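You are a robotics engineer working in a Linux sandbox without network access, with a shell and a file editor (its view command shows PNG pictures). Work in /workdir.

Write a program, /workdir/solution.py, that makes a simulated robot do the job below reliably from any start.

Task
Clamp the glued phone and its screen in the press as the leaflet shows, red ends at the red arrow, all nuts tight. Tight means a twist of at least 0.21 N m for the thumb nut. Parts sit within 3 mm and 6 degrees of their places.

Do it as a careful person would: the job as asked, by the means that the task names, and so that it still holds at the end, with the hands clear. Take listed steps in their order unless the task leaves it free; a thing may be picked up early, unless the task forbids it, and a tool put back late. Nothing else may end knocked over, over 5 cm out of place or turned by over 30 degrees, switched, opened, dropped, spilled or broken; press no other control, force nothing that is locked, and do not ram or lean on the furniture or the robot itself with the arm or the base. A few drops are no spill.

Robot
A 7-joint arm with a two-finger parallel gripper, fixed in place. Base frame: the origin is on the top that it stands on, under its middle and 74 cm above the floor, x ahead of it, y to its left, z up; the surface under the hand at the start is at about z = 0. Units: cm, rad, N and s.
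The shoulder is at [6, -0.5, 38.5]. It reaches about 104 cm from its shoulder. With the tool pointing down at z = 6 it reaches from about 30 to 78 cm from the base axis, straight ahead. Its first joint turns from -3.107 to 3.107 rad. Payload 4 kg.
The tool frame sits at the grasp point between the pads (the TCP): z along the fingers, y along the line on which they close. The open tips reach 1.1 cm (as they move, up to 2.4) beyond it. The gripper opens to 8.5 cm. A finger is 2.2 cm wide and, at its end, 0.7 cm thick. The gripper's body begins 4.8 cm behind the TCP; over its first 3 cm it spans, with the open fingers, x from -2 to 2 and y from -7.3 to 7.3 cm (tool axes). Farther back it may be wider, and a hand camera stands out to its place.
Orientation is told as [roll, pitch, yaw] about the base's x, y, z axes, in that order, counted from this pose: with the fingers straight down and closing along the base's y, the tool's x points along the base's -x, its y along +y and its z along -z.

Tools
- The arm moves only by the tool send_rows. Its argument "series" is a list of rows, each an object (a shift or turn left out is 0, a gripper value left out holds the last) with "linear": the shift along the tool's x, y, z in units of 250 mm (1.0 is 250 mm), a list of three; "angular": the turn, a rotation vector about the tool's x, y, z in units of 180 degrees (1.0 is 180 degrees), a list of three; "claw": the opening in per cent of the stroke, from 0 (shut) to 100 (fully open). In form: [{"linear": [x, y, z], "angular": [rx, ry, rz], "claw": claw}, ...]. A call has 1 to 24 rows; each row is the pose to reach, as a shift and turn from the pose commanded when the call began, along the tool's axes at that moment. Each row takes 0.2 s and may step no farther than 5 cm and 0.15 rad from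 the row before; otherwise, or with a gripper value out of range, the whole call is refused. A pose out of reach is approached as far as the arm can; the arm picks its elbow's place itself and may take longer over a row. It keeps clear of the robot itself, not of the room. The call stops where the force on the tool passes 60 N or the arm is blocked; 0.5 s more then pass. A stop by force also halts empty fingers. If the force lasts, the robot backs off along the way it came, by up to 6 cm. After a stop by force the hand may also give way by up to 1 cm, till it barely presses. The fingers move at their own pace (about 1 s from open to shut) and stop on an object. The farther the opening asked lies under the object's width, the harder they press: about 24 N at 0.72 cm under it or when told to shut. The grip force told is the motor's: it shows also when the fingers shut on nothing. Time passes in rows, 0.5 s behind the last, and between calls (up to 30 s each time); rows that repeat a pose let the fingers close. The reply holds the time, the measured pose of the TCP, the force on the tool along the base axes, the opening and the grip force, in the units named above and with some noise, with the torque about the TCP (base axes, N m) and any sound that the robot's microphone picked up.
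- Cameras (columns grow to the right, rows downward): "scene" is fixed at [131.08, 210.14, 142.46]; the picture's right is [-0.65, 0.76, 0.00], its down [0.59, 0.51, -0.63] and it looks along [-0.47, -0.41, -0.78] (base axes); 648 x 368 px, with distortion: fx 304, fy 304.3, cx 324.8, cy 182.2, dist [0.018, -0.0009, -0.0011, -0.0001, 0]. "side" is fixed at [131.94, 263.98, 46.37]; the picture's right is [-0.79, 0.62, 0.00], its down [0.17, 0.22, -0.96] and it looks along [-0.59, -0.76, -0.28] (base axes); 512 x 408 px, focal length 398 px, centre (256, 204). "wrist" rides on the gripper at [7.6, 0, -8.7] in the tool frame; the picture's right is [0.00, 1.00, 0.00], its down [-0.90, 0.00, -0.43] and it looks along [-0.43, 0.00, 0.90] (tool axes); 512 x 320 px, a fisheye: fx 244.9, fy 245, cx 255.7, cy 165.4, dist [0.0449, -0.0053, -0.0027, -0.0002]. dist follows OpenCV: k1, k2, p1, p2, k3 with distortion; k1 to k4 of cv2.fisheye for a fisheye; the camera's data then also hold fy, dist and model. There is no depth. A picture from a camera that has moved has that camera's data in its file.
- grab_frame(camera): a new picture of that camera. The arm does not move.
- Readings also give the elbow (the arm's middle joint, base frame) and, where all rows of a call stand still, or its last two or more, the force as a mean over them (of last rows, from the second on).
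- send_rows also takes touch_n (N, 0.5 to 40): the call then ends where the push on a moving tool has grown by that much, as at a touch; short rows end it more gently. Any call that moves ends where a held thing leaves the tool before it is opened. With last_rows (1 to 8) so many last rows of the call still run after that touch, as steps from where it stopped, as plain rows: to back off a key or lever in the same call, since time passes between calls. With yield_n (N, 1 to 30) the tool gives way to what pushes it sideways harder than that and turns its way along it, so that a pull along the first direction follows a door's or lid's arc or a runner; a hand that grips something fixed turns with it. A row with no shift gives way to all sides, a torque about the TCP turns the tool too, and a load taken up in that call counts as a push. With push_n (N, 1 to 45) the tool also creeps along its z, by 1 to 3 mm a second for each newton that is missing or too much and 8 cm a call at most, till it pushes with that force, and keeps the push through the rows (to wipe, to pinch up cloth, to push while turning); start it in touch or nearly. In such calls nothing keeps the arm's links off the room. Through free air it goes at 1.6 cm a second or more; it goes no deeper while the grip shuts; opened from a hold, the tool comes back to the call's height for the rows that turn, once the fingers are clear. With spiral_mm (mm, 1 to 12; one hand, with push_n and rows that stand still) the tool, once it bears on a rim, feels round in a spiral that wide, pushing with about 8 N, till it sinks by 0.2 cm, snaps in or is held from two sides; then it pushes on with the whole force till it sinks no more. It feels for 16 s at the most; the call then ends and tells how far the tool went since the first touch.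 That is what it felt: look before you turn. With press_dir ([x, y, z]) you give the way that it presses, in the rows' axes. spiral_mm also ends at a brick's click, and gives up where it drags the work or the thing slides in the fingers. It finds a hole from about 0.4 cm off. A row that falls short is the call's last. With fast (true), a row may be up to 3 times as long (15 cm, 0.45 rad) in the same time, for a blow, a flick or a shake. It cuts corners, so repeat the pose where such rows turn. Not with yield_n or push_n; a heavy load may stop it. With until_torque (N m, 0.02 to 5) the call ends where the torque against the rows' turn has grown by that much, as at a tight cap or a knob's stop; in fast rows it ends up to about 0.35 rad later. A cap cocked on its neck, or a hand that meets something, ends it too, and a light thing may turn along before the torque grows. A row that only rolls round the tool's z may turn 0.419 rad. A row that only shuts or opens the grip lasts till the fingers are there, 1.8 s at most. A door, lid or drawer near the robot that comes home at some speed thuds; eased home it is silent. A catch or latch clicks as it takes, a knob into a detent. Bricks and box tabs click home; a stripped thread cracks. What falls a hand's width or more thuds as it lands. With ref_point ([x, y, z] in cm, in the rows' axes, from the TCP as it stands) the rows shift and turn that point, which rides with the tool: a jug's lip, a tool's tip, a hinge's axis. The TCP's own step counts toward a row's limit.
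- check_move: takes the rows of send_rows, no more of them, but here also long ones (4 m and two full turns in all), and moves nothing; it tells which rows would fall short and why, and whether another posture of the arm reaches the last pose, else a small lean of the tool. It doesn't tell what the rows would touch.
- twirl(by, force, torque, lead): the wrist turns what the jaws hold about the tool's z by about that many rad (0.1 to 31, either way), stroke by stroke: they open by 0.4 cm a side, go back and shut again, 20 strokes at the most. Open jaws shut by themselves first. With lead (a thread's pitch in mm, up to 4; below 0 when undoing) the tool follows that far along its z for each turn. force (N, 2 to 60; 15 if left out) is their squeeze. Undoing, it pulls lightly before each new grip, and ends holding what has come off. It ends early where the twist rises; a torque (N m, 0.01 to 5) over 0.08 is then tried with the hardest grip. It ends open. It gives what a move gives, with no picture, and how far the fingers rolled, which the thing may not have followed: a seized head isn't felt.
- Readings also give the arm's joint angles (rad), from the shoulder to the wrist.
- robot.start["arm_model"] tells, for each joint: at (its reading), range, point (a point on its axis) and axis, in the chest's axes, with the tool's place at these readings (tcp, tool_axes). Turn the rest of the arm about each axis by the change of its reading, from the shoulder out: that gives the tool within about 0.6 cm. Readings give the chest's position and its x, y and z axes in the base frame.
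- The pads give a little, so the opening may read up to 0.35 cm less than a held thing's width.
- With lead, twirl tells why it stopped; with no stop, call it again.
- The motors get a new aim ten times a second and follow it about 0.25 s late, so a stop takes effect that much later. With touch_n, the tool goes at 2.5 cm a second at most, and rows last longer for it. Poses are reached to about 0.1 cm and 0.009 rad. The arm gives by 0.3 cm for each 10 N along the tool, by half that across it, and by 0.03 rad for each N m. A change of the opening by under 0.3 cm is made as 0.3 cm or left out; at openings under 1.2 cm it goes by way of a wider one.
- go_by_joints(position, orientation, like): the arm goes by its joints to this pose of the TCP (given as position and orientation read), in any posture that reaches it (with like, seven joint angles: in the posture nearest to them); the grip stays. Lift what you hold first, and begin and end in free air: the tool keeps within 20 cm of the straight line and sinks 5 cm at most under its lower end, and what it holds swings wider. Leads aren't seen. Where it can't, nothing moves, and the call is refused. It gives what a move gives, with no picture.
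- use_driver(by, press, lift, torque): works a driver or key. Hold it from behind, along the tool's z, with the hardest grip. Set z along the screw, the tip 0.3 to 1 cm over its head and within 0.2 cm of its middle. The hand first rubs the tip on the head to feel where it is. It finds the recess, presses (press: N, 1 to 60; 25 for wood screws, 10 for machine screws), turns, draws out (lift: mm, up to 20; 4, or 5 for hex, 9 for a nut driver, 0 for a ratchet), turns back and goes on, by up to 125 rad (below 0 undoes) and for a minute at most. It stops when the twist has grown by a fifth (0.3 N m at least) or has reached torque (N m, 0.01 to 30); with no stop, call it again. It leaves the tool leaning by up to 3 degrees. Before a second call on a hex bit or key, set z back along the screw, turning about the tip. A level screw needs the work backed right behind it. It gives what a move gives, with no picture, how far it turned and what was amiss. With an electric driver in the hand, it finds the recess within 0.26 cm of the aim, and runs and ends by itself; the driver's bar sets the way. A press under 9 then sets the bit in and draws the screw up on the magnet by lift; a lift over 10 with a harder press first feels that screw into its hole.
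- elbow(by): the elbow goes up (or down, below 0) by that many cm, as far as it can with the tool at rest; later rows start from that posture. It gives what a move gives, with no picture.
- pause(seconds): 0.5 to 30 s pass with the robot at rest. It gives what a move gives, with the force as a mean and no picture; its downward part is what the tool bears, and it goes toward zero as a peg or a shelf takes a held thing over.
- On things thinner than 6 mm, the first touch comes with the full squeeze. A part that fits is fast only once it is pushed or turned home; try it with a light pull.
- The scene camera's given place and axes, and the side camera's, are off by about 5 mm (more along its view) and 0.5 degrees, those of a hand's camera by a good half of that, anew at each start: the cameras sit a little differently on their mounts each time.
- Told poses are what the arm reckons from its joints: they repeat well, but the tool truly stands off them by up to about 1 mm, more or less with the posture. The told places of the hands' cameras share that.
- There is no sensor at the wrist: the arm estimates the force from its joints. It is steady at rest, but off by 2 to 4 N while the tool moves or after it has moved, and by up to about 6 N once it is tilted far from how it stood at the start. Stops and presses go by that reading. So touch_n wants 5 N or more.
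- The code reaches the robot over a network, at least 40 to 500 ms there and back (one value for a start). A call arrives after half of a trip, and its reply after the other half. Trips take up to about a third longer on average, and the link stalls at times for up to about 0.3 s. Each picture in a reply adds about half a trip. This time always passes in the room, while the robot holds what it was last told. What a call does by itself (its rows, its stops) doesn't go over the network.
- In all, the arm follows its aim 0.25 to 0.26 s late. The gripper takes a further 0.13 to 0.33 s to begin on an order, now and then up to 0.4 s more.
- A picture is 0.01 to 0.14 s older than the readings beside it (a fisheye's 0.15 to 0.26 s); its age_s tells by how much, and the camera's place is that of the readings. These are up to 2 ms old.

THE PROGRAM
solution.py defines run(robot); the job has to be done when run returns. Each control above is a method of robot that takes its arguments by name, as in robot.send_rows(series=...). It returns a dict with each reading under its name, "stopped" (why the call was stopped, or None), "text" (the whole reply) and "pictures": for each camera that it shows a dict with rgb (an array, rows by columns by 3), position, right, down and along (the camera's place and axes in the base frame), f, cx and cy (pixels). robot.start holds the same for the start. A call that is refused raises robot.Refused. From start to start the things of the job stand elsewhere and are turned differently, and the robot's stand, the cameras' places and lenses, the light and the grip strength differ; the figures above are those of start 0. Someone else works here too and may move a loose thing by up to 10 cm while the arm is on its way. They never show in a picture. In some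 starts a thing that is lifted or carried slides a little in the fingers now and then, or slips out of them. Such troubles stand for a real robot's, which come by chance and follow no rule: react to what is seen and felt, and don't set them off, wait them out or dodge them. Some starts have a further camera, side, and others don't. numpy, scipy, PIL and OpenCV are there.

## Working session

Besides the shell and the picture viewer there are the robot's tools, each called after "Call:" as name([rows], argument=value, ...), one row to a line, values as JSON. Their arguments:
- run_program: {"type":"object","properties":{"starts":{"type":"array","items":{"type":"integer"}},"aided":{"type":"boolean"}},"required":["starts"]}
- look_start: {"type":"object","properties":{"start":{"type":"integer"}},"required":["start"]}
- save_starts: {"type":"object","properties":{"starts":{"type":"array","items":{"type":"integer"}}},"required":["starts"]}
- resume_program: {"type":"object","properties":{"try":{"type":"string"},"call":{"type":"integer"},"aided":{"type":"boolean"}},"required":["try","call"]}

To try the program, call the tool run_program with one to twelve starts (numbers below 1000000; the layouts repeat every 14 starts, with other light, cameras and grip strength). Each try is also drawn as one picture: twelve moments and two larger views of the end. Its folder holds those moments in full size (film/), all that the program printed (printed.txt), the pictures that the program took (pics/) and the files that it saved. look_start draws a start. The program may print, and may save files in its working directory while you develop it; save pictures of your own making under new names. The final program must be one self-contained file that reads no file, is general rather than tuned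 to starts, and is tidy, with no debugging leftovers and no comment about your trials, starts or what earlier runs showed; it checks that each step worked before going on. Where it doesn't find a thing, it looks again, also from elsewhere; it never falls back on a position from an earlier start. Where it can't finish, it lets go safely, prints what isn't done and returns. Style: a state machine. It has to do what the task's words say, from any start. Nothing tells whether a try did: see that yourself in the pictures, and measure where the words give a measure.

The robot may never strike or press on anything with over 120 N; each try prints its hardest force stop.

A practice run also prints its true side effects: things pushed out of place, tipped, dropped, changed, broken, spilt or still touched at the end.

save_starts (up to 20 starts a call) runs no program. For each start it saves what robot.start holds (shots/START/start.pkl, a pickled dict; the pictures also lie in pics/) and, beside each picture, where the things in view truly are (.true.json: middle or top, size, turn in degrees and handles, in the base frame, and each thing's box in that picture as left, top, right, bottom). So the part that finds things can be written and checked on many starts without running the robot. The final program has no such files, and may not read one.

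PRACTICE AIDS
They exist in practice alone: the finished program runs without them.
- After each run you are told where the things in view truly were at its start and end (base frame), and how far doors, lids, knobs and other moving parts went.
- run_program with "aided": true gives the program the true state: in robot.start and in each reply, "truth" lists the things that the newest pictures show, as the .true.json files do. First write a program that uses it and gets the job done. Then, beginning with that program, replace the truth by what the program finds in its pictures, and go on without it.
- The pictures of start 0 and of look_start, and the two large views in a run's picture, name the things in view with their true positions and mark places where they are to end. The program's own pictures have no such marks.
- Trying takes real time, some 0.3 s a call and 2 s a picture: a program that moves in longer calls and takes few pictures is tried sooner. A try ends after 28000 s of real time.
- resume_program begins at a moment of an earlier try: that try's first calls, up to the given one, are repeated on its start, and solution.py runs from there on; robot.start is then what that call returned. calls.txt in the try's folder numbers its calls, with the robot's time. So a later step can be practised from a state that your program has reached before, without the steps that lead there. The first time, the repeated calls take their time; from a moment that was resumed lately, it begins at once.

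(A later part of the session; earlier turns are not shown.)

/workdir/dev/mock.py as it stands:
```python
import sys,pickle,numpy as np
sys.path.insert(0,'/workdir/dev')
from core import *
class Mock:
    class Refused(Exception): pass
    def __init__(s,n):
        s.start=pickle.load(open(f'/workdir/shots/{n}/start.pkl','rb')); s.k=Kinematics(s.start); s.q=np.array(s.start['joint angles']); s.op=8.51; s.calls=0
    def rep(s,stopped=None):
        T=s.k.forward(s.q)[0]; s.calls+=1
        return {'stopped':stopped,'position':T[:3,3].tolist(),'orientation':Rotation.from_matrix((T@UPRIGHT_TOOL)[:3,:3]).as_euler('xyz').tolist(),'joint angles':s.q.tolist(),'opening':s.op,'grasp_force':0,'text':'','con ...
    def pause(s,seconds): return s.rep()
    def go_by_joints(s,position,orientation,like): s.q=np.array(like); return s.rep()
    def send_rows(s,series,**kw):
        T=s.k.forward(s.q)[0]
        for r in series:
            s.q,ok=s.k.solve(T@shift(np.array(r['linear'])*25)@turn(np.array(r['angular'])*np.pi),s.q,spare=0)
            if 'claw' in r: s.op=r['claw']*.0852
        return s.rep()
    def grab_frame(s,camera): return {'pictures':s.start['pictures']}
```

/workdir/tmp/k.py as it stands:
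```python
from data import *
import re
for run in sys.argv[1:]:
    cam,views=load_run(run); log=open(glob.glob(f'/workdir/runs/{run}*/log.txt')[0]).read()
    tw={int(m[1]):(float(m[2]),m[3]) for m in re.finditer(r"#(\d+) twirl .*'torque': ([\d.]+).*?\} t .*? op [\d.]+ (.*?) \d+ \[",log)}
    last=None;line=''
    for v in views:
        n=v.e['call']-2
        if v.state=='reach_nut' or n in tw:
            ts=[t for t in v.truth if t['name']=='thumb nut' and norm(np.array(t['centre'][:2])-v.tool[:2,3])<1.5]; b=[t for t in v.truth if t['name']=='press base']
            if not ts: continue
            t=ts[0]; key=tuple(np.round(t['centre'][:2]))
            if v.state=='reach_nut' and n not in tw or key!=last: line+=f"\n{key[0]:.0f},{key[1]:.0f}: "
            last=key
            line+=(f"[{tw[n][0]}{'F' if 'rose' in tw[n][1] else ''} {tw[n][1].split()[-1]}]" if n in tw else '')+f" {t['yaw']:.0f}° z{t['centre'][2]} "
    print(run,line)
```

```bash
cd /workdir && cat dev/src/80_job.py; cat dev/trace.py; cat dev/build.py
```

```text
# ---------------------------------------------------------------------------- the job

THREAD_PITCH = 1.25  # mm
SNUG, TIGHT = 0.15, 0.3  # N m; tight is safely over the 0.21 asked for
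NUT_HOME = 6.9  # a nut whose underside is lower than this has about come down on its bush
PATIENCE = 70  # so many states may pass without a step being done


@dataclass
class Step:
    """A part goes to a seat in the base's frame; from the entry height on, pegs, posts or a hole guide it."""
    kind: Kind
    seat: np.ndarray
    entry: float


def leaflet_steps():
    layers = ((PAD, 1.4), (PHONE, 2.4), (SCREEN, 3.1), (PAD, 3.35))
    return ([Step(PEG, shift([x, y, 0.4]), BASE_TOP) for x, y in HOLES]
            + [Step(kind, shift(Z * height), 4.2) for kind, height in layers]
            + [Step(PLATE, shift(Z * 4.35), POST_TOP)]
            + [Step(BUSH, shift([x, y, 5.35]), POST_TOP) for x, y in POSTS]
            + [Step(NUT, shift([x, y, 7.5]), POST_TOP) for x, y in POSTS])


class Job:
    """The state machine. Each state is a method that returns the next one, or None at the end."""

    def __init__(self, robot):
        self.arm = Arm(robot)
        self.bench = Bench(self.arm)
        self.planner = Planner(self.arm, self.bench)
        self.steps = leaflet_steps()
        self.views = []  # the pictures of the survey
        self.part = None  # the loose part that is being fetched
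        self.move = Move()  # where the hand works, or is to work next
        self.exit = None  # where the hand has to go back to before it may travel
        self.doubts = []  # places that have to be looked at before the work goes on
        self.turnings = []  # the nuts to be turned next, each with its torque
        self.rounds = []  # for each round of tightening, the most that a nut was turned
        self.effort = 0

    def run(self):
        state = self.survey
        while state:
            self.effort += 1
            try:
                state = state() if self.effort < PATIENCE else self.give_up()
            except (Trouble, self.arm.robot.Refused) as trouble:
                state = self.after_setback(trouble)

    def after_setback(self, trouble):
        print(f'Setback: {trouble}.')
        if isinstance(trouble, Dropped):
            self.bench.held = None
            self.doubts.append(self.arm.pose[:3, 3])
        elif self.move:
            self.doubts.append(self.move.tool[:3, 3])
            if not isinstance(trouble, Moved):
                self.planner.failed.append(self.move.tool)
        self.move = Move()
        return self.recover

    @property
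    def step(self):
        return self.steps[0]

    def seat_of(self, part):
        """The seat that the part is to go to now; None if it is not its turn."""
        return self.step.seat if self.steps and part.kind is self.step.kind else None

    def step_done(self):
        self.effort, self.planner.failed = 0, []
        return self.choose

    def approach(self):
        """Travels to where the way to the planned work begins."""
        self.arm.travel(self.move.joints, self.bench.airspace())
        self.exit = self.arm.pose[:3, 3]

    def back_out(self):
        if self.exit is not None:
            self.arm.glide(shift(self.exit - self.arm.pose[:3, 3]) @ self.arm.pose, 1.0)
        self.exit = None

    def advance(self, target):
        if self.arm.glide(target, 0.5, touch_n=10):
            raise Trouble('the hand met something on its way')

    def sight(self, views):
        """Measures the part that the hand is going for; returns whether it still lies as the plan has it."""
        part, planned = self.part, copy.copy(self.part)
        if not (self.bench.follow(part, views[-1:]) and self.bench.follow(part, views)):
            raise Moved(f'the {part.kind.name} is not where it was')
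        return norm(part.middle - planned.middle) < 1.2 and norm(rotation_of(invert(planned.pose) @ part.pose)) < 0.3

    def sees_hold(self, view):
        """Whether the picture shows how the part sits in the fingers."""
        kind = self.bench.held.kind
        if self.arm.opening < kind.width - 0.6:
            raise Dropped(f'the {kind.name} has left the fingers')
        return self.bench.follow_held(view)

    def let_go(self):
        kind, self.bench.held = self.bench.held.kind, None
        self.arm.grip(kind.width + RELEASE_BY)
        self.back_out()

    # ---- finding things

    def survey(self):
        """Looks the table over from high up, for the room and the large things."""
        arm, bench = self.arm, self.bench
        arm.glide(shift(Z * max(0, 38 - arm.pose[2, 3])) @ arm.pose)
        self.views = bench.look_over(bench.look_around(), 11)
        bench.calibrate(self.views)
        bench.take_stock(FIXTURES, self.views, bench.table)
        return self.calibrate

    def calibrate(self):
        """Measures the base and the camera from close by, and then finds the parts in all the pictures."""
        bench = self.bench
        close = [bench.look_at(bench.base.middle, distance, yaw_of(bench.base.pose) + side * math.pi / 2)
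                 for side, distance in enumerate((30, 20, 22, 20))]
        bench.calibrate(close)
        bench.take_stock(FIXTURES + PARTS, self.views + close, bench.table)
        self.views = []
        return self.search if any(bench.missing(kind) for kind in PARTS) else self.choose

    def search(self):
        """Looks the whole table over again, from other places, for what is missing."""
        bench = self.bench
        self.effort += 10
        views = bench.look_over([], 8)
        if not bench.follow_press(views):
            bench.find_press(views)
        bench.take_stock(FIXTURES, views, bench.table)
        bench.take_stock(PARTS, views, bench.table, fallen=True)
        return self.choose

    def recover(self):
        """Backs away from where something went wrong; what the hand still holds is then set aside."""
        if self.views or not self.bench.every(BASE):
            self.bench.things, self.effort = [], self.effort + 10
            return self.survey
        if self.exit is not None and not self.bench.held:
            self.arm.grip(max(self.arm.opening, self.part.kind.width + RELEASE_BY))
        try:
            self.back_out()
        finally:
            self.exit = None
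        if self.bench.held:
            return self.park
        return self.choose if self.doubts else self.search

    def examine(self):
        """Looks closely at a place in doubt, from three sides."""
        bench, place, self.move = self.bench, self.doubts.pop() * (1, 1, 0), Move()
        bearing = math.atan2(*(place - self.arm.kinematics.shoulder)[1::-1])
        views = [bench.look_at(place, distance, bearing + side) for distance, side in ((26, -1.2), (36, 0), (26, 1.2))]
        bench.review(views, Solid(shift(place), (22, 22, 20)))
        return self.choose

    # ---- fetching a part

    def choose(self):
        """Picks the part for the next step and a way to take it. What has strayed into the press comes first."""
        bench, planner = self.bench, self.planner
        if self.doubts:
            return self.examine
        if self.turnings:
            return self.reach_nut
        if not self.steps:
            return self.tighten
        for part in bench.every(self.step.kind):
            if part.kind is not NUT and part.lies_at(bench.base.pose @ self.step.seat):
                bench.things.remove(part)
                bench.seated.append(Thing(part.kind, self.steps.pop(0).seat))
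                return self.step_done()
        strays = [part for part in bench.every(*PARTS) if ground(part.middle[None], [bench.base])[0] > 0]
        parts = sorted(strays or bench.every(self.step.kind), key=lambda part: abs(self.arm.radius(part.middle) - HANDY))
        if not parts:
            return self.search
        for self.part in parts:
            self.move = planner.picking(self.part, self.seat_of(self.part))
            if self.move:
                return self.take
        for self.part in parts:
            self.move = planner.towing(self.part) if self.part.kind in FLATS else planner.nudging(self.part)
            if self.move:
                return self.drag
        self.doubts.append(self.part.middle)
        self.effort += 15
        raise Trouble(f'there is no way to take the {self.part.kind.name}')

    def drag(self):
        """Draws a part that cannot be taken where it lies to a better place: a flat one by its top, others by their sides."""
        arm, part, move = self.arm, self.part, self.move
        touch = invert(part.pose) @ move.tool
        arm.grip(move.opening)
        self.approach()
        if not self.sight([self.bench.look()]):
            self.back_out()
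            return self.choose
        self.advance(shift(0.1 * move.way) @ part.pose @ touch)
        if part.kind in FLATS:
            if not arm.glide(shift(-0.6 * Z) @ part.pose @ touch, 0.15, touch_n=5):
                raise Trouble(f'the finger tips do not feel the {part.kind.name}')
            arm.glide(shift(move.pull) @ arm.pose, 0.4, **arm.pressing(7))
        else:
            self.advance(part.pose @ touch)
            arm.grip(part.kind.width - 0.3)
            self.advance(shift(move.pull + 0.1 * Z) @ arm.pose)
            arm.grip(move.opening)
        arm.glide(shift(Z) @ arm.pose)
        self.exit = self.exit + move.pull
        self.back_out()
        self.doubts.append(part.middle + move.pull)
        return self.choose

    def take(self):
        """Closes in on the part, measuring it twice on the way, grips it and lifts it."""
        arm, bench, part, move = self.arm, self.bench, self.part, self.move
        grasp = invert(part.pose) @ move.tool
        arm.grip(move.opening)
        self.approach()
        views = []
        for share in (0.4, 0.15):
            views.append(bench.look())
            if not self.sight(views):
                self.back_out()
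                return self.choose
            self.advance(shift(share * move.way) @ part.pose @ grasp)
        target = part.pose @ grasp
        arm.glide(target, 0.3, touch_n=8)
        if norm(arm.pose[:3, 3] - target[:3, 3]) > 0.35:
            raise Trouble('the fingers met something')
        arm.grip(part.kind.width - 1.0)
        if abs(arm.opening - part.kind.width + 0.1) > 0.35:
            raise Trouble(f'the fingers missed the {part.kind.name}')
        bench.things.remove(part)
        bench.held = Thing(part.kind, invert(grasp))
        self.back_out()
        return self.carry

    def carry(self):
        """Brings the part over its seat, if this grip allows that."""
        held = self.bench.held
        if not self.sees_hold(self.bench.look()) or self.seat_of(held) is None:
            return self.park
        self.move = self.planner.seating(held, self.step.seat)
        if self.move.cost > PARKING_COST:
            return self.park
        self.approach()
        return self.seat

    def park(self):
        """Sets the part down on the table, to be taken anew from there."""
        arm, bench, held = self.arm, self.bench, self.bench.held
        self.move = self.planner.parking(held, self.seat_of(held))
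        if not self.move:
            self.effort += 15
            raise Trouble(f'there is no place to set the {held.kind.name} down')
        goal = self.move.tool @ held.pose
        self.approach()
        self.sees_hold(bench.look())
        self.advance(shift(Z) @ goal @ invert(held.pose))
        arm.glide(shift(-0.1 * Z) @ goal @ invert(held.pose), 0.15, touch_n=6)
        bench.things.append(Thing(held.kind, arm.pose @ held.pose).on_table())
        self.let_go()
        return self.choose

    # ---- putting it in the press

    def seat(self):
        """Lowers the part to its seat, measuring it and the base twice on the way."""
        arm, bench, step, held = self.arm, self.bench, self.step, self.bench.held
        goal, planned = invert(bench.base.pose) @ self.move.tool @ held.pose, held.middle

        def tool_at(height):
            return shift(Z * height) @ bench.base.pose @ goal @ invert(held.pose)

        def is_down():
            return arm.pose[2, 3] - tool_at(0)[2, 3] < 0.3

        entry = step.entry - step.seat[2, 3]
        for clearance in (1.0, 0.5):
            view = bench.look()
            if not self.sees_hold(view) or norm(held.middle - planned) > 0.4:
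                self.back_out()
                return self.carry
            if not bench.follow_press([view]):
                raise Trouble('the base is not where it was')
            self.advance(tool_at(entry + clearance))
        arm.glide(tool_at(0.05 if step.kind in FLATS else -0.2), 0.15, touch_n=6 if step.kind.is_round else 10)
        if step.kind.is_round and not is_down():
            arm.feel_for_hole()
        self.sees_hold(bench.look())
        if not is_down():
            raise Trouble(f'the {step.kind.name} does not go down to its seat')
        if step.kind is NUT:
            bench.held = None
            bench.seated.append(Thing(NUT, self.steps.pop(0).seat))
            self.turnings.append((bench.seated[-1], SNUG))
            return self.screw
        self.let_go()
        return self.confirm

    def confirm(self):
        """Checks that the part has stayed in its seat."""
        bench, view = self.bench, self.bench.look()
        bench.follow_press([view])
        part = Thing(self.step.kind, bench.base.pose @ self.step.seat)
        bench.things.append(part)
        if not (bench.follow(part, [view]) and part.lies_at(bench.base.pose @ self.step.seat)):
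            raise Trouble(f'the {part.kind.name} does not show in its seat')
        return self.choose

    # ---- the nuts

    def measure_nut(self, nut):
        """Measures how far down its post the nut is, which is posed in the base's frame."""
        bench, view = self.bench, self.bench.look()
        bench.follow_press([view])
        pose, support = fit(NUT.outlines[:1], bench.base.pose @ nut.pose, [view], (0.05, 0.05, 0.4, 0, 0, 0), reach=0.5)
        if support < 0.5:
            raise Trouble('the nut is not on its post')
        nut.pose = shift(Z * ((invert(bench.base.pose) @ pose)[2, 3] - nut.pose[2, 3])) @ nut.pose

    def round_nut(self, nut):
        """The tool's pose with the fingers round the nut: leaning as planned, and rolled as it is now."""
        upright = self.move.tool @ about(Z, yaw_of(invert(self.move.tool) @ self.arm.pose))
        tips = apply(upright, [tip_reach(NUT.width) * Z])[0]
        return shift((self.bench.base.pose @ nut.pose)[:3, 3] + NUT.tip_height * Z - tips) @ upright

    def reach_nut(self):
        """Brings the open fingers round the nut that is to be turned."""
        nut = self.turnings[0][0]
        self.move = self.planner.turning(Thing(NUT, self.bench.base.pose @ nut.pose))
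        if not self.move:
            raise Trouble('a nut is out of reach')
        self.arm.grip(self.move.opening)
        self.approach()
        self.measure_nut(nut)
        self.advance(self.round_nut(nut))
        return self.screw

    def screw(self):
        """Turns the nut by two turns at the most, until it takes the torque."""
        nut, torque = self.turnings[0]
        firm, rolled = self.arm.twirl(4 * math.pi, torque, THREAD_PITCH)
        self.measure_nut(nut)
        if self.rounds:
            self.rounds[-1] = max(self.rounds[-1], rolled)
        if nut.pose[2, 3] < NUT_HOME and (firm or torque == SNUG):
            self.turnings.pop(0)
            self.back_out()
            return self.step_done()
        self.arm.glide(self.round_nut(nut), 0.3)
        return self.screw

    def tighten(self):
        """Has the nuts tightened crosswise, round after round, until none of them gives any more."""
        if self.rounds and (self.rounds[-1] < 0.7 or len(self.rounds) == 4):
            return self.finish
        self.rounds.append(0.0)
        self.turnings = [(nut, TIGHT) for nut in self.bench.seated if nut.kind is NUT]
        return self.choose

    # ---- the end

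    def finish(self):
        self.bench.look_at(self.bench.base.middle, 36, 0.0)
        print('Done: the press is assembled and all four nuts are tight.')

    def give_up(self):
        """Sets down what the hand holds, draws the hand back and says what is left to do."""
        arm, bench = self.arm, self.bench
        with contextlib.suppress(Trouble, arm.robot.Refused):
            self.back_out()
            if bench.held:
                self.park()
        with contextlib.suppress(Trouble, arm.robot.Refused):
            if bench.held:
                self.exit = arm.pose[:3, 3]
                arm.glide(shift(-arm.pose[2, 3] * Z) @ arm.pose, 0.3, touch_n=6)
                self.let_go()
        print('Not done:', ', '.join([step.kind.name for step in self.steps] + ['tightening the nuts']))


def run(robot):
    Job(robot).run()
import pickle, time, traceback
_log = open('log.txt', 'w'); _views = []; _job = [None]; _state = ['']; _t0 = time.time()
def _P(*a): print(*a, file=_log, flush=True)
_said = []
def print(*a, **k):
    import builtins
    if 'file' in k or len(_said) < 8 or not str(a[0]).startswith('Setback'): builtins.print(*([str(a[0])[:60]] if str(a[0]).startswith('Setback') else a), **k)
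    if 'file' not in k: _said.append(a)
def _f(v, n=2): return np.round(np.asarray(v, float), n).tolist()
_NAMES = {'base': 'press base', 'peg': 'stop peg', 'pad': 'silicone pad', 'phone': 'glued phone', 'screen': 'new screen', 'plate': 'clear press plate', 'bush': 'spring bush', 'nut': 'thumb nut'}
_truth = [None]; _H = dict(base=8.2, peg=3.8, pad=1, phone=.7, screen=.3, plate=3.8, bush=1.4, nut=1.5)
def _vs_truth(kind, pose):
    ts = [t for t in _truth[0] or [] if t['name'] == _NAMES.get(kind.name)]
    if not ts: return ''
    c = apply(pose, [[0, 0, _H[kind.name] / 2]])[0]; t = min(ts, key=lambda t: norm(c - t['centre']))
    return f"err {_f(c - t['centre'])} yaw {0 if kind.is_round else (math.degrees(yaw_of(pose)) - t['yaw'] + 90) % 180 - 90:.1f} tilt {math.degrees(tilt_of(pose)):.1f}/{t['tilt']}"
class _Robot:
    def __init__(s, r): s._r = r; s.start = r.start; s.Refused = r.Refused; s.n = 0
    def __getattr__(s, name):
        def call(**k):
            s.n += 1
            try: r = getattr(s._r, name)(**k)
            except s._r.Refused as e: _P(f'  #{s.n}', name, 'REFUSED', e, _f(_job[0].arm.joints), '->', _f(k.get('like', [])), _f(k.get('position', []), 1)); raise
            if name == 'grab_frame': _truth[0] = r.get('truth'); s.picture = r['pictures'][k['camera']]
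            elif name != 'pause':
                opts = {a: b for a, b in k.items() if a not in ('series', 'position', 'orientation', 'like', 'press_dir')}
                if 'series' in k and 'claw' in k['series'][0]: opts['claw'] = round(k['series'][0]['claw'])
                if name != 'go_by_joints' or r.get('stopped') or _VERBOSE:
                    _P(f'  #{s.n}', name, opts or '', 't', round(r.get('time_s', 0)), _f(r.get('position', [])), 'F', _f(r.get('contact_force', []), 0), 'op', r.get('opening'), r.get('stopped') or '', *([r.get('fingers rolled'), r.get('strokes'), _f(r['ft_torque']), _f(r['orientation'], 3), _f(r['joint angles'], 2)] if name == 'twirl' else []))
                if 'short' in r.get('text', ''): _P('   TEXT', r['text'][:400].replace('\n', ' | '))
            return r
        return call
_VERBOSE = False
_fit = fit
def fit(outlines, pose, views, slack, *a, **k):
    p, s = _fit(outlines, pose, views, slack, *a, **k)
    if _state[0] not in ('survey', 'calibrate', 'search', 'examine') or 'camera_slack' in k and s > 0.5:
        kind = next(x for x in FIXTURES + PARTS if x.outlines[0].tint is outlines[0].tint and x.outlines[0].points.shape == outlines[0].points.shape and np.allclose(x.outlines[0].points[:, ::2], outlines[0].points[:, ::2]))
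        _P(f'  fit {kind.name} v{len(_views) - 1}x{len(views)} s={s:.2f} d={_f(p[:3, 3] - pose[:3, 3])} r={_f(np.degrees(rotation_of(p @ invert(pose))), 1)} z={p[2, 3]:.2f}', _vs_truth(kind, p), *([_f(views[0].camera.correction[:3, 3]), _f(np.degrees(rotation_of(views[0].camera.correction)))] if 'camera_slack' in k else []))
    return p, s
_look = Bench.look
def _look2(self):
    v = _look(self); j = _job[0]
    _views.append(dict(picture=self.arm.robot.picture, tool=v.tool, opening=v.opening, joints=self.arm.joints, truth=_truth[0], state=_state[0], call=self.arm.robot.n, correction=self.camera.correction, gain=self.camera.gain,
                       things=[(t.kind.name, t.pose) for t in self.things], seated=[(t.kind.name, t.pose) for t in self.seated], held=self.held and (self.held.kind.name, self.held.pose), part=j.part and (j.part.kind.name, j.part.pose)))
    return v
Bench.look = _look2
_states = {}
def _pack(x):
    if isinstance(x, Kind): return ('@kind', x.name)
    if isinstance(x, (Thing, Solid, Move, Step)): return ('@' + type(x).__name__, {k: _pack(v) for k, v in vars(x).items()})
    if isinstance(x, (list, tuple)): return [_pack(v) for v in x]
    return copy.deepcopy(x)
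def _unpack(x):
    if isinstance(x, tuple) and x and isinstance(x[0], str) and x[0] == '@kind': return next(k for k in FIXTURES + PARTS if k.name == x[1])
    if isinstance(x, tuple) and x and isinstance(x[0], str) and x[0][:1] == '@': return globals()[x[0][1:]](**{k: _unpack(v) for k, v in x[1].items()})
    if isinstance(x, list): return [_unpack(v) for v in x]
    return x
def _keep(j, name):
    b = j.bench
    _states.setdefault(j.arm.robot.n, dict(state=name, job={k: _pack(v) for k, v in vars(j).items() if k not in ('arm', 'bench', 'planner', 'views') and not callable(v)},
        bench={k: _pack(v) for k, v in vars(b).items() if k not in ('arm', 'camera')}, camera=(b.camera.correction, b.camera.gain)))
def _wrap(name):
    f = getattr(Job, name)
    def g(self, *a):
        _state[0] = name; _P(f'{name.upper()} #{self.arm.robot.n} {self.steps[0].kind.name if self.steps else ""} left {len(self.steps)} ({time.time() - _t0:.0f}s)', *a)
        if not a: _keep(self, name)
        before = list(self.bench.things); r = f(self, *a)
        if name in ('choose', 'carry', 'park', 'reach_nut') and self.move and getattr(r, '__name__', '') not in ('choose', 'examine', 'tighten', 'reach_nut', 'search'): _P(f'  move cost {self.move.cost:.1f} at {_f(self.move.tool[:3, 3], 1)} lean {math.degrees(tilt_of(self.move.tool)):.0f} q {_f(self.move.joints, 1)}', '' if self.move.pull is None else f'pull {_f(self.move.pull, 1)}')
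        if name in ('examine', 'search'): _P('  things', [(t.kind.name, _f(t.middle, 1), round(math.degrees(tilt_of(t.pose))), _vs_truth(t.kind, t.pose)) for t in self.bench.things if t not in before])
        if name in ('calibrate', 'examine', 'search'): _P('  missing', {k.name: self.bench.missing(k) for k in FIXTURES + PARTS if self.bench.missing(k)}, 'walls', len(self.bench.walls))
        return r
    setattr(Job, name, g)
for _n in 'survey calibrate choose take carry park seat screw confirm after_setback search drag tighten reach_nut recover finish give_up inspect examine'.split():
    if hasattr(Job, _n): _wrap(_n)
def run(robot):
    r = _Robot(robot); first = None
    if '_RESUME' in globals():
        folder, n = _RESUME; d = pickle.load(open(f'/workdir/runs/{folder}/states.pkl', 'rb')); now = r.start; r.start = d['start']; r.n = n; st = d['states'][n]
        j = Job(r); j.arm.note(robot.pause(seconds=0.5)); r.n += 1; b = j.bench; b.camera.correction, b.camera.gain = st['camera']
        for k, v in st['job'].items(): setattr(j, k, _unpack(v))
        for k, v in st['bench'].items(): setattr(b, k, _unpack(v))
        j.part = next((t for t in b.things if j.part and t.kind is j.part.kind and np.allclose(t.pose, j.part.pose)), j.part)
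        first = getattr(j, st['state']); _states.update({k: v for k, v in d['states'].items() if k < n})
    else: j = Job(r)
    _job[0] = j
    if '_prepare' in globals(): first = _prepare(j) or first
    try:
        if first:
            def once(): del j.survey; return first
            j.survey = once
        j.run()
    except Exception: _P(traceback.format_exc()); print(traceback.format_exc()[-600:])
    finally:
        pickle.dump(dict(views=_views), open('views.pkl', 'wb'))
        pickle.dump(dict(start={k: v for k, v in r.start.items() if k != 'truth'}, states=_states), open('states.pkl', 'wb'))
import sys,glob,os
d=os.path.dirname(os.path.abspath(__file__))
src=''.join(open(f).read() for f in sorted(glob.glob(d+'/src/*.py'))).rstrip()+'\n'
open(d+'/core.py','w').write(src)
if len(sys.argv)>1:
    extra='' if sys.argv[1]=='final' else '\n\n'+'\n\n'.join(open(f).read() for f in sys.argv[1:])
    open(d+'/../solution.py','w').write(src+extra)
```

```bash
cd /workdir && ls runs | tail -30; cat tmp/r.py; grep -h REFUSED runs/01[6-8]*/log.txt | cut -c1-330 | head -60
```

```text
010_start2
010_start3
010_start4
010_start5
010_start6
010_start7
010_start8
010_start9
011_start12
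011_start13
011_start16
011_start19
011_start21
011_start28
011_start29
011_start4
012_start0
013_start0
014_start0
015_start0
016_start14
016_start15
016_start19
016_start27
017_start4
017_start6
018_start1
018_start12
018_start2
018_start4
from data import *
from mock import Mock
import re
k=Kinematics(Mock(12).start); seen=set()
for path in sorted(glob.glob('/workdir/runs/01[5-9]*/log.txt')):
    for m in re.finditer(r"go_by_joints REFUSED (.*?); nothing moved (\[.*?\]) -> (\[.*?\])",open(path).read()):
        a,b=np.array(eval(m[2])),np.array(eval(m[3])); key=(tuple(a.round(1)),tuple(b.round(1)))
        if key in seen: continue
        seen.add(key); P=k.forward(np.linspace(a,b,30))[0]; p=P[:,:3,3]; line=np.linspace(p[0],p[-1],60)
        print(path[14:26],f(a),f(b-a,1),'dev',round(norm(p[:,None]-line).min(1).max(),1),'sink',round(min(p[0,2],p[-1,2])-p[:,2].min(),1),'tilt',f(np.degrees(tilt_of(P[[0,15,-1]])),0),'q6',b[5])
  #430 go_by_joints REFUSED it found no way there; nothing moved [-1.33, 0.78, -0.79, 2.13, -2.12, -0.44, -0.18] -> [-1.02, 0.67, -0.55, 2.23, -1.43, -0.14, -0.17] [44.2, -20.3, 14.9]
  #431 go_by_joints REFUSED it found no way there; nothing moved [-1.33, 0.78, -0.79, 2.13, -2.12, -0.44, -0.18] -> [-1.11, 0.5, -0.54, 2.43, -1.46, -0.11, -0.48] [35.2, -18.5, 16.9]
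  #616 go_by_joints REFUSED it found no way there; nothing moved [-0.22, 1.21, 0.52, 0.84, 1.79, -0.45, 0.59] -> [-0.21, 1.07, 0.24, 1.15, 1.25, 0.09, 1.09] [85.8, -33.6, 21.9]
  #617 go_by_joints REFUSED it found no way there; nothing moved [-0.22, 1.21, 0.52, 0.84, 1.79, -0.45, 0.59] -> [-0.21, 1.07, 0.24, 1.15, 1.26, 0.09, 1.09] [85.8, -33.6, 22.0]
  #618 go_by_joints REFUSED it found no way there; nothing moved [-0.22, 1.21, 0.52, 0.84, 1.79, -0.45, 0.59] -> [-0.26, 1.07, 0.17, 1.04, 1.32, 0.15, 1.09] [88.8, -35.4, 26.9]
  #619 go_by_joints REFUSED it found no way there; nothing moved [-0.22, 1.21, 0.52, 0.84, 1.79, -0.45, 0.59] -> [-0.29, 1.12, 0.16, 0.98, 1.32, 0.13, 1.13] [89.1, -37.6, 25.4]
  #621 go_by_joints REFUSED it found no way there; nothing moved [-0.2, 1.17, 0.59, 0.82, 1.86, -0.52, 0.48] -> [-0.21, 1.05, 0.27, 1.14, 1.29, 0.06, 1.04] [86.7, -33.8, 24.7]
  #623 go_by_joints REFUSED it found no way there; nothing moved [-0.19, 1.13, 0.65, 0.79, 1.91, -0.58, 0.38] -> [-0.2, 1.03, 0.3, 1.12, 1.32, 0.02, 0.98] [87.8, -34.1, 27.6]
  #624 go_by_joints REFUSED it found no way there; nothing moved [-0.19, 1.13, 0.65, 0.79, 1.91, -0.58, 0.38] -> [-0.11, 1.1, 0.43, 0.95, 1.52, -0.05, -0.43] [94.7, -29.4, 32.4]
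  #625 go_by_joints REFUSED it found no way there; nothing moved [-0.19, 1.13, 0.65, 0.79, 1.91, -0.58, 0.38] -> [-0.16, 1.08, 0.31, 0.87, 1.49, 0.06, -0.36] [96.1, -31.0, 37.5]
  #626 go_by_joints REFUSED it found no way there; nothing moved [-0.19, 1.13, 0.65, 0.79, 1.91, -0.58, 0.38] -> [-0.11, 1.0, 0.44, 1.09, 1.56, -0.07, -0.53] [90.7, -31.0, 33.6]
  #627 go_by_joints REFUSED it found no way there; nothing moved [-0.19, 1.13, 0.65, 0.79, 1.91, -0.58, 0.38] -> [-0.16, 1.05, 0.43, 0.98, 1.34, -0.0, -0.45] [91.8, -35.7, 35.7]
  #628 go_by_joints REFUSED it found no way there; nothing moved [-0.19, 1.13, 0.65, 0.79, 1.91, -0.58, 0.38] -> [-0.14, 1.04, 0.32, 0.98, 1.56, 0.04, -0.47] [93.7, -30.1, 35.0]
  #631 go_by_joints REFUSED it found no way there; nothing moved [-0.1, 1.08, 0.48, 0.91, 1.56, -0.11, -0.52] -> [-0.03, 1.05, 0.23, 1.09, 1.14, 0.45, -1.28] [86.5, -26.9, 26.1]
  #632 go_by_joints REFUSED it found no way there; nothing moved [-0.1, 1.08, 0.48, 0.91, 1.56, -0.11, -0.52] -> [-0.06, 0.7, 0.24, 1.35, 1.05, 0.42, -1.05] [78.3, -29.2, 39.8]
  #633 go_by_joints REFUSED it found no way there; nothing moved [-0.1, 1.08, 0.48, 0.91, 1.56, -0.11, -0.52] -> [-0.07, 0.68, 0.23, 1.31, 1.03, 0.48, -1.01] [78.2, -30.2, 43.0]
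  #634 go_by_joints REFUSED it found no way there; nothing moved [-0.1, 1.08, 0.48, 0.91, 1.56, -0.11, -0.52] -> [-0.07, 0.77, 0.26, 1.19, 1.12, 0.39, -0.9] [83.9, -30.5, 43.9]
  #635 go_by_joints REFUSED it found no way there; nothing moved [-0.1, 1.08, 0.48, 0.91, 1.56, -0.11, -0.52] -> [-0.02, 0.71, 0.26, 1.28, 1.15, 0.4, -0.96] [82.2, -27.2, 44.4]
  #636 go_by_joints REFUSED it found no way there; nothing moved [-0.1, 1.08, 0.48, 0.91, 1.56, -0.11, -0.52] -> [-0.15, 0.88, 0.27, 1.04, 1.12, 0.33, -0.74] [87.2, -35.2, 43.7]
  #637 go_by_joints REFUSED it found no way there; nothing moved [-0.1, 1.08, 0.48, 0.91, 1.56, -0.11, -0.52] -> [-0.1, 0.9, 0.2, 1.02, 1.26, 0.36, -0.79] [90.3, -29.5, 43.1]
  #638 go_by_joints REFUSED it found no way there; nothing moved [-0.1, 1.08, 0.48, 0.91, 1.56, -0.11, -0.52] -> [-0.06, 0.7, 0.24, 1.35, 1.05, 0.42, -1.05] [78.3, -29.2, 39.8]
  #639 go_by_joints REFUSED it found no way there; nothing moved [-0.1, 1.08, 0.48, 0.91, 1.56, -0.11, -0.52] -> [-0.07, 0.68, 0.23, 1.31, 1.03, 0.48, -1.01] [78.2, -30.2, 43.0]
  #641 go_by_joints REFUSED it found no way there; nothing moved [-0.06, 1.05, 0.61, 0.88, 1.86, -0.2, -0.91] -> [-0.04, 0.69, 0.32, 1.33, 1.2, 0.37, -1.25] [79.6, -31.3, 44.5]
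  #642 go_by_joints REFUSED it found no way there; nothing moved [-0.06, 1.05, 0.61, 0.88, 1.86, -0.2, -0.91] -> [-0.05, 0.67, 0.3, 1.3, 1.18, 0.43, -1.21] [79.2, -32.1, 47.9]
  #643 go_by_joints REFUSED it found no way there; nothing moved [-0.06, 1.05, 0.61, 0.88, 1.86, -0.2, -0.91] -> [-0.08, 0.72, 0.37, 1.26, 1.41, 0.21, -1.12] [83.2, -33.7, 48.4]
  #644 go_by_joints REFUSED it found no way there; nothing moved [-0.06, 1.05, 0.61, 0.88, 1.86, -0.2, -0.91] -> [-0.06, 0.79, 0.43, 1.15, 1.31, 0.21, -1.03] [86.0, -34.2, 49.2]
  #645 go_by_joints REFUSED it found no way there; nothing moved [-0.06, 1.05, 0.61, 0.88, 1.86, -0.2, -0.91] -> [-0.04, 0.69, 0.31, 1.33, 1.2, 0.38, -1.24] [79.5, -31.1, 44.4]
  #646 go_by_joints REFUSED it found no way there; nothing moved [-0.06, 1.05, 0.61, 0.88, 1.86, -0.2, -0.91] -> [-0.05, 0.67, 0.3, 1.3, 1.18, 0.43, -1.21] [79.2, -32.1, 47.9]
  #648 go_by_joints REFUSED it found no way there; nothing moved [-0.02, 1.04, 0.78, 0.82, 1.94, -0.32, -1.1] -> [-0.02, 0.8, 0.52, 1.14, 1.47, 0.11, -1.26] [87.4, -32.9, 50.5]
  #649 go_by_joints REFUSED it found no way there; nothing moved [-0.02, 1.04, 0.78, 0.82, 1.94, -0.32, -1.1] -> [-0.01, 0.79, 0.47, 1.03, 1.29, 0.31, -1.17] [87.3, -33.1, 57.1]
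  #650 go_by_joints REFUSED it found no way there; nothing moved [-0.02, 1.04, 0.78, 0.82, 1.94, -0.32, -1.1] -> [-0.03, 0.79, 0.52, 1.11, 1.46, 0.14, -1.24] [87.4, -33.5, 53.4]
  #652 go_by_joints REFUSED it found no way there; nothing moved [-0.02, 1.04, 0.9, 0.73, 2.0, -0.43, -1.26] -> [-0.02, 0.8, 0.59, 1.09, 1.51, 0.03, -1.36] [88.4, -33.4, 55.0]
  #653 go_by_joints REFUSED it found no way there; nothing moved [-0.02, 1.04, 0.9, 0.73, 2.0, -0.43, -1.26] -> [-0.02, 0.8, 0.6, 1.08, 1.51, 0.03, -1.37] [88.4, -33.5, 55.2]
  #654 go_by_joints REFUSED it found no way there; nothing moved [-0.02, 1.04, 0.9, 0.73, 2.0, -0.43, -1.26] -> [-0.02, 0.79, 0.6, 1.06, 1.5, 0.07, -1.34] [88.1, -34.0, 58.2]
  #655 go_by_joints REFUSED it found no way there; nothing moved [-0.02, 1.04, 0.9, 0.73, 2.0, -0.43, -1.26] -> [-0.02, 0.9, 0.57, 0.89, 1.62, 0.05, -1.34] [94.3, -29.7, 57.6]
  #656 go_by_joints REFUSED it found no way there; nothing moved [-0.02, 1.04, 0.9, 0.73, 2.0, -0.43, -1.26] -> [0.01, 0.87, 0.69, 0.91, 1.43, 0.1, -1.25] [91.2, -33.1, 61.5]
  #658 go_by_joints REFUSED it found no way there; nothing moved [-0.04, 1.03, 0.99, 0.61, 2.05, -0.54, -1.39] -> [-0.03, 0.8, 0.66, 1.01, 1.55, -0.04, -1.45] [89.2, -33.8, 60.1]
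  #659 go_by_joints REFUSED it found no way there; nothing moved [-0.04, 1.03, 0.99, 0.61, 2.05, -0.54, -1.39] -> [-0.03, 0.78, 0.66, 0.98, 1.53, -0.01, -1.43] [88.9, -34.3, 63.3]
  #660 go_by_joints REFUSED it found no way there; nothing moved [-0.04, 1.03, 0.99, 0.61, 2.05, -0.54, -1.39] -> [-0.03, 0.8, 0.66, 1.01, 1.55, -0.04, -1.45] [89.2, -33.9, 60.2]
  #661 go_by_joints REFUSED it found no way there; nothing moved [-0.04, 1.03, 0.99, 0.61, 2.05, -0.54, -1.39] -> [-0.03, 0.78, 0.66, 0.98, 1.53, -0.01, -1.43] [88.9, -34.3, 63.3]
  #662 go_by_joints REFUSED it found no way there; nothing moved [-0.04, 1.03, 0.99, 0.61, 2.05, -0.54, -1.39] -> [-0.1, 0.85, 0.47, 0.82, 1.51, 0.14, -1.36] [92.2, -33.2, 65.0]
  #664 go_by_joints REFUSED it found no way there; nothing moved [-0.03, 0.84, 0.67, 0.86, 1.67, -0.04, -1.5] -> [-0.08, 0.62, 0.2, 1.1, 1.29, 0.53, -1.49] [81.9, -31.4, 61.8]
  #665 go_by_joints REFUSED it found no way there; nothing moved [-0.03, 0.84, 0.67, 0.86, 1.67, -0.04, -1.5] -> [-0.03, 0.58, 0.33, 1.32, 1.1, 0.46, -1.54] [76.4, -32.7, 51.9]
  #666 go_by_joints REFUSED it found no way there; nothing moved [-0.03, 0.84, 0.67, 0.86, 1.67, -0.04, -1.5] -> [-0.01, 0.64, 0.38, 1.17, 1.12, 0.47, -1.48] [80.0, -33.8, 57.1]
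  #667 go_by_joints REFUSED it found no way there; nothing moved [-0.03, 0.84, 0.67, 0.86, 1.67, -0.04, -1.5] -> [0.01, 0.89, 0.32, 1.22, 1.14, 0.41, -0.36] [83.7, -27.8, 34.1]
  #668 go_by_joints REFUSED it found no way there; nothing moved [-0.03, 0.84, 0.67, 0.86, 1.67, -0.04, -1.5] -> [-0.01, 0.79, 0.38, 1.02, 1.29, 0.37, -0.69] [88.5, -30.1, 55.9]
  #669 go_by_joints REFUSED it found no way there; nothing moved [-0.03, 0.84, 0.67, 0.86, 1.67, -0.04, -1.5] -> [-0.05, 0.79, 0.39, 1.1, 1.24, 0.33, -0.57] [85.6, -34.3, 51.2]
  #670 go_by_joints REFUSED it found no way there; nothing moved [-0.03, 0.84, 0.67, 0.86, 1.67, -0.04, -1.5] -> [-0.06, 0.79, 0.37, 1.14, 1.2, 0.37, -0.46] [83.9, -34.7, 47.9]
  #671 go_by_joints REFUSED it found no way there; nothing moved [-0.03, 0.84, 0.67, 0.86, 1.67, -0.04, -1.5] -> [0.05, 0.77, 0.4, 1.24, 1.34, 0.32, -0.78] [85.3, -27.4, 46.6]
  #672 go_by_joints REFUSED it found no way there; nothing moved [-0.03, 0.84, 0.67, 0.86, 1.67, -0.04, -1.5] -> [-0.0, 0.8, 0.29, 1.21, 1.11, 0.51, -0.31] [82.0, -29.6, 41.0]
  #207 go_by_joints REFUSED it found no way there; nothing moved [-0.33, 1.15, 0.01, 0.99, -0.3, 0.26, -0.25] -> [-0.11, 0.92, -0.05, 1.61, -1.5, -0.45, 0.33] [73.3, -17.7, 15.8]
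  #208 go_by_joints REFUSED it found no way there; nothing moved [-0.33, 1.15, 0.01, 0.99, -0.3, 0.26, -0.25] -> [-0.11, 0.92, -0.05, 1.61, -1.48, -0.45, 0.31] [73.4, -17.6, 15.9]
  #209 go_by_joints REFUSED it found no way there; nothing moved [-0.33, 1.15, 0.01, 0.99, -0.3, 0.26, -0.25] -> [-0.12, 0.86, -0.07, 1.6, -1.53, -0.49, 0.38] [74.0, -18.7, 20.1]
  #210 go_by_joints REFUSED it found no way there; nothing moved [-0.33, 1.15, 0.01, 0.99, -0.3, 0.26, -0.25] -> [0.0, 0.78, 0.2, 1.78, -1.55, -0.29, 0.32] [67.4, -20.3, 19.5]
  #211 go_by_joints REFUSED it found no way there; nothing moved [-0.33, 1.15, 0.01, 0.99, -0.3, 0.26, -0.25] -> [-0.14, 0.78, -0.18, 1.83, -1.45, -0.58, 0.24] [66.3, -15.4, 18.8]
  #212 go_by_joints REFUSED it found no way there; nothing moved [-0.33, 1.15, 0.01, 0.99, -0.3, 0.26, -0.25] -> [-0.13, 0.96, 0.01, 1.33, -1.59, -0.43, 0.57] [82.9, -23.4, 23.5]
  #424 go_by_joints REFUSED it found no way there; nothing moved [-0.22, 1.25, -0.03, 0.6, 0.38, 1.03, 2.19] -> [-0.41, 1.09, -0.01, 0.78, -0.09, 1.6, -0.07] [60.2, -19.5, 19.6]
  #425 go_by_joints REFUSED it found no way there; nothing moved [-0.22, 1.25, -0.03, 0.6, 0.38, 1.03, 2.19] -> [-0.35, 1.05, -0.0, 0.7, -0.01, 1.59, 0.46] [64.2, -20.3, 23.6]
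```

```bash
cd /workdir && cat tmp/t14.py; cat lg; cat py; nproc; free -g
```

```text
from data import *
from mock import Mock
import time,sys
K=KINDS
for n in eval(sys.argv[1]):
    arm=Arm(Mock(n)); b=Bench(arm); b.table,b.walls,th=pickle.load(open(f'/workdir/tmp/bench{n}.pkl','rb')); b.things=[Thing(K[k],p) for k,p in th]; pl=Planner(arm,b); t0=time.time(); out=[]
    for t in b.things:
        if t.kind in FLATS: t.pose=t.resting(b.every(TRAY))
    for st in leaflet_steps():
        kind,seat=st.kind,st.seat
        if not b.every(kind): continue
        t=min(b.every(kind),key=lambda t:abs(np.hypot(t.pose[0,3]-6,t.pose[1,3])-48))
        if len(sys.argv)<3 or kind in FLATS:
          for rep in range(3):
            m=pl.picking(t,seat); r=np.hypot(t.pose[0,3]-6,t.pose[1,3])
            if m.tool is None:
                t1=time.time(); m=pl.towing(t) if kind in FLATS else m
                if m.tool is None: out.append(f'{kind.name} r{r:.0f} NOPICK'); break
                spot_=apply(invert(t.pose),[m.tool[:3,3]+2.39*m.tool[:3,2]])[0]
                out.append(f'{kind.name} at {f(t.middle,1)} yaw {np.degrees(yaw_of(t.pose)):.0f} tilt {np.degrees(tilt_of(t.pose)):.0f} tow {f(spot_,1)} by {f(m.pull,1)} l{np.degrees(tilt_of(m.tool)):.0f} ({time.time()-t1:.0f}s)')
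                t.pose=t.towed(spot_,m.pull)[-1]; t.pose=t.resting(b.every(TRAY))
            else:
                held=Thing(kind,invert(m.tool)@t.pose); s=pl.seating(held,seat,t); o=''
                if s.cost>10: o=' park' if np.isfinite(pl.parking(held,seat).cost) else ' NOPARK'
                if o or m.cost>3 or rep or kind is NUT and tilt_of(m.tool)>.01: out.append(f'{kind.name} r{r:.0f} l{np.degrees(tilt_of(m.tool)):.0f} c{m.cost:.0f}{o}')
                break
        b.things.remove(t); b.seated.append(Thing(kind,seat@shift(Z*(-1.1 if kind is NUT else 0))))
    print('L',n,'; '.join(out),f'{time.time()-t0:.0f}s',flush=True)
#!/bin/sh
# lg RUN [from-pattern] [to-pattern]: compact log
sed -e 's/; the commanded pose.*//' -e 's/send_rows//' -e 's/the force on the tool changed by as much as was asked/TOUCH/' -e "s/'touch_n': /t/" -e 's/, /,/g' -e 's/-0\.0\([],]\)/0\1/g' -e 's/\.0\([],]\)/\1/g' /workdir/runs/$1*/log.txt | sed -n "/${2:-.}/,/${3:-NEVER}/p" | cut -c1-200
#!/bin/sh
PYTHONPATH=/workdir/dev:$PYTHONPATH exec python3 "$@"
2
               total        used        free      shared  buff/cache   available
Mem:               3           0           3           0           0           3
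Swap:              0           0           0
```

```bash
cd /workdir && ./lg 018_start2 "TIGHTEN" | grep -E "twirl|TIGHTEN|FINISH" | cut -c1-220; ./py tmp/k.py 018_start2 2>&1 | tail -30; cat dev/x_curve.py; head -5 runs/018_start2/calls.txt | cut -c1-300
```

```text
TIGHTEN #703  left 0 (2407s)
  #710 twirl {'by': 12.566370614359172,'force': 20,'torque': 0.1,'lead': 1.25} t 1988 [56.26,26.75,9.41] F [0,-1,1] op 4.22 the twist at the wrist rose to the torque asked for 0.192 2 [0.01,-0.11,0.08
  #714 twirl {'by': 12.566370614359172,'force': 20,'torque': 0.15,'lead': 1.25} t 2002 [56.26,26.65,9.41] F [1,-1,1] op 4.22 the twist at the wrist rose to the torque asked for 0.035 2 [0.11,0.05,-0.0
  #718 twirl {'by': 12.566370614359172,'force': 20,'torque': 0.2,'lead': 1.25} t 2017 [56.24,26.63,9.38] F [1,-1,-1] op 4.22 the twist at the wrist rose to the torque asked for 0.035 2 [0.06,0.09,-0.1
  #722 twirl {'by': 12.566370614359172,'force': 20,'torque': 0.25,'lead': 1.25} t 2031 [56.26,26.74,9.34] F [0,-1,0] op 4.22 the twist at the wrist rose to the torque asked for 0.0 2 [0.07,-0.1,-0.14]
  #726 twirl {'by': 12.566370614359172,'force': 20,'torque': 0.3,'lead': 1.25} t 2046 [56.28,26.75,9.47] F [0,-1,-1] op 4.22 the twist at the wrist rose to the torque asked for 0.017 2 [0.11,-0.09,-0.
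  #735 twirl {'by': 12.566370614359172,'force': 20,'torque': 0.1,'lead': 1.25} t 2074 [50.37,7.45,9.34] F [2,-1,0] op 4.44 the twist at the wrist rose to the torque asked for 0.175 2 [0.17,0.16,-0.1] 
  #739 twirl {'by': 12.566370614359172,'force': 20,'torque': 0.15,'lead': 1.25} t 2088 [50.35,7.48,9.45] F [1,-1,0] op 4.29 the twist at the wrist rose to the torque asked for 0.035 2 [0.09,0,-0.18] [
  #743 twirl {'by': 12.566370614359172,'force': 20,'torque': 0.2,'lead': 1.25} t 2102 [50.36,7.48,9.44] F [1,-1,0] op 4.22 the twist at the wrist rose to the torque asked for 0.0 2 [0.17,0.01,-0.2] [0
  #747 twirl {'by': 12.566370614359172,'force': 20,'torque': 0.25,'lead': 1.25} t 2116 [50.37,7.48,9.43] F [1,-1,0] op 4.22 the twist at the wrist rose to the torque asked for 0.0 2 [0.22,0.18,-0.1] [
  #751 twirl {'by': 12.566370614359172,'force': 20,'torque': 0.3,'lead': 1.25} t 2131 [50.38,7.48,9.42] F [2,0,0] op 4.22 the twist at the wrist rose to the torque asked for 0.017 2 [0.02,0.14,-0.22] 
  #760 twirl {'by': 12.566370614359172,'force': 20,'torque': 0.1,'lead': 1.25} t 2158 [62.75,20.46,9.42] F [0,0,1] op 4.51 the twist at the wrist rose to the torque asked for 0.035 2 [-0.07,0,-0.15] [
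  #764 twirl {'by': 12.566370614359172,'force': 20,'torque': 0.15,'lead': 1.25} t 2172 [62.74,20.45,9.47] F [-1,-1,0] op 4.4 the twist at the wrist rose to the torque asked for 0.017 2 [0.11,-0.19,-0.
  #768 twirl {'by': 12.566370614359172,'force': 20,'torque': 0.2,'lead': 1.25} t 2187 [62.79,20.53,9.43] F [0,-1,-1] op 4.22 the twist at the wrist rose to the torque asked for 0.035 2 [0.21,-0.03,-0.
  #772 twirl {'by': 12.566370614359172,'force': 20,'torque': 0.25,'lead': 1.25} t 2201 [62.78,20.57,9.42] F [1,-2,0] op 4.22 the twist at the wrist rose to the torque asked for 0.017 2 [0.15,0.04,-0.1
  #776 twirl {'by': 12.566370614359172,'force': 20,'torque': 0.3,'lead': 1.25} t 2216 [62.78,20.52,9.43] F [1,-1,0] op 4.22 the twist at the wrist rose to the torque asked for 0.017 2 [0.14,0.04,-0.17
  #786 twirl {'by': 12.566370614359172,'force': 20,'torque': 0.1,'lead': 1.25} t 2242 [43.84,13.59,9.42] F [1,-1,0] op 4.4 the twist at the wrist rose to the torque asked for 0.559 2 [0.07,0.09,-0.14]
  #790 twirl {'by': 12.566370614359172,'force': 20,'torque': 0.15,'lead': 1.25} t 2258 [43.85,13.68,9.39] F [1,0,0] op 4.4 the twist at the wrist rose to the torque asked for 0.192 2 [0.03,-0.02,-0.15
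  #794 twirl {'by': 12.566370614359172,'force': 20,'torque': 0.2,'lead': 1.25} t 2272 [43.83,13.64,9.43] F [1,0,1] op 4.22 the twist at the wrist rose to the torque asked for 0.017 2 [0.02,0.07,-0.05]
  #798 twirl {'by': 12.566370614359172,'force': 20,'torque': 0.25,'lead': 1.25} t 2287 [43.83,13.65,9.42] F [0,-1,0] op 4.22 the twist at the wrist rose to the torque asked for 0.0 2 [0.03,-0.11,-0.25
  #802 twirl {'by': 12.566370614359172,'force': 20,'torque': 0.3,'lead': 1.25} t 2301 [43.84,13.66,9.41] F [0,-1,0] op 4.22 the twist at the wrist rose to the torque asked for 0.017 2 [0.13,-0.11,-0.1
TIGHTEN #805  left 0 (3147s)
  #811 twirl {'by': 1.5,'force': 20,'torque': 0.35,'lead': 1.25} t 2323 [43.84,13.68,9.4] F [0,0,1] op 4.4 the twist at the wrist rose to the torque asked for 0.175 2 [-0.02,-0.12,-0.03] [0,0,0.595] [
  #815 twirl {'by': 1.5,'force': 20,'torque': 0.4,'lead': 1.25} t 2337 [43.87,13.69,9.41] F [0,0,2] op 4.22 the twist at the wrist rose to the torque asked for 0.017 2 [-0.01,-0.1,-0.12] [0,0,0.562] [
  #819 twirl {'by': 1.5,'force': 20,'torque': 0.45,'lead': 1.25} t 2352 [43.82,13.68,9.41] F [0,0,0] op 4.22 the twist at the wrist rose to the torque asked for 0.017 2 [0.12,0.01,-0.07] [0,0,0.417] [
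  #823 twirl {'by': 1.5,'force': 20,'torque': 0.5,'lead': 1.25} t 2366 [43.89,13.7,9.39] F [-1,0,0] op 4.22 the twist at the wrist rose to the torque asked for 0.017 2 [-0.01,-0.04,-0.09] [0,0,0.372] 
FINISH #827  left 0 (3292s)
018_start2 
50,8: [0.15 12.566] 54° z8.0 [0.15 12.566] 54° z7.8 [0.15 12.566] 54° z7.5 
44,14: [0.15 12.566] -126° z8.0 [0.15 12.566] -126° z7.8 [0.15F 12.095] -124° z7.5 
50,8: [0.1F 0.175] 33° z7.5 [0.15F 0.035] 20° z7.5 [0.2F 0.0] 20° z7.5 [0.25F 0.0] 19° z7.5 [0.3F 0.017] 18° z7.5 
44,14:  -124° z7.5 [0.1F 0.559] -147° z7.5 [0.15F 0.192] -157° z7.5 [0.2F 0.017] -162° z7.5 [0.25F 0.0] -165° z7.5 [0.3F 0.017] -167° z7.5 
44,14:  -167° z7.5 [0.35F 0.175] -168° z7.5 [0.4F 0.017] -170° z7.5 [0.45F 0.017] -178° z7.5 [0.5F 0.017] 179° z7.5 
def _prepare(j):
    screw = j.screw; done = []
    def screw2():
        nut, torque = j.turnings[0]
        if torque == TIGHT and len(done) < 4:
            done.append(nut)
            for t in (0.1, 0.15, 0.2, 0.25):
                firm, rolled = j.arm.twirl(4 * math.pi, t, THREAD_PITCH); j.measure_nut(nut); j.arm.glide(j.round_nut(nut), 0.3)
        return screw()
    j.screw = screw2
    fin = j.finish
    def finish2():
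        j.turnings = [(n, TIGHT) for n in sorted(done, key=lambda n: j.arm.radius((j.bench.base.pose @ n.pose)[:3, 3]))[:1]]
        nut = j.turnings[0][0]; j.reach_nut()
        for t in (0.35, 0.4, 0.45, 0.5):
            firm, rolled = j.arm.twirl(1.5, t, THREAD_PITCH); j.measure_nut(nut); j.arm.glide(j.round_nut(nut), 0.3)
        j.back_out()
        return fin()
    j.finish = finish2
1 1.4 s send_rows
2 2.9 s go_by_joints
3 4.0 s pause
4 4.1 s grab_frame
5 10.8 s go_by_joints
```

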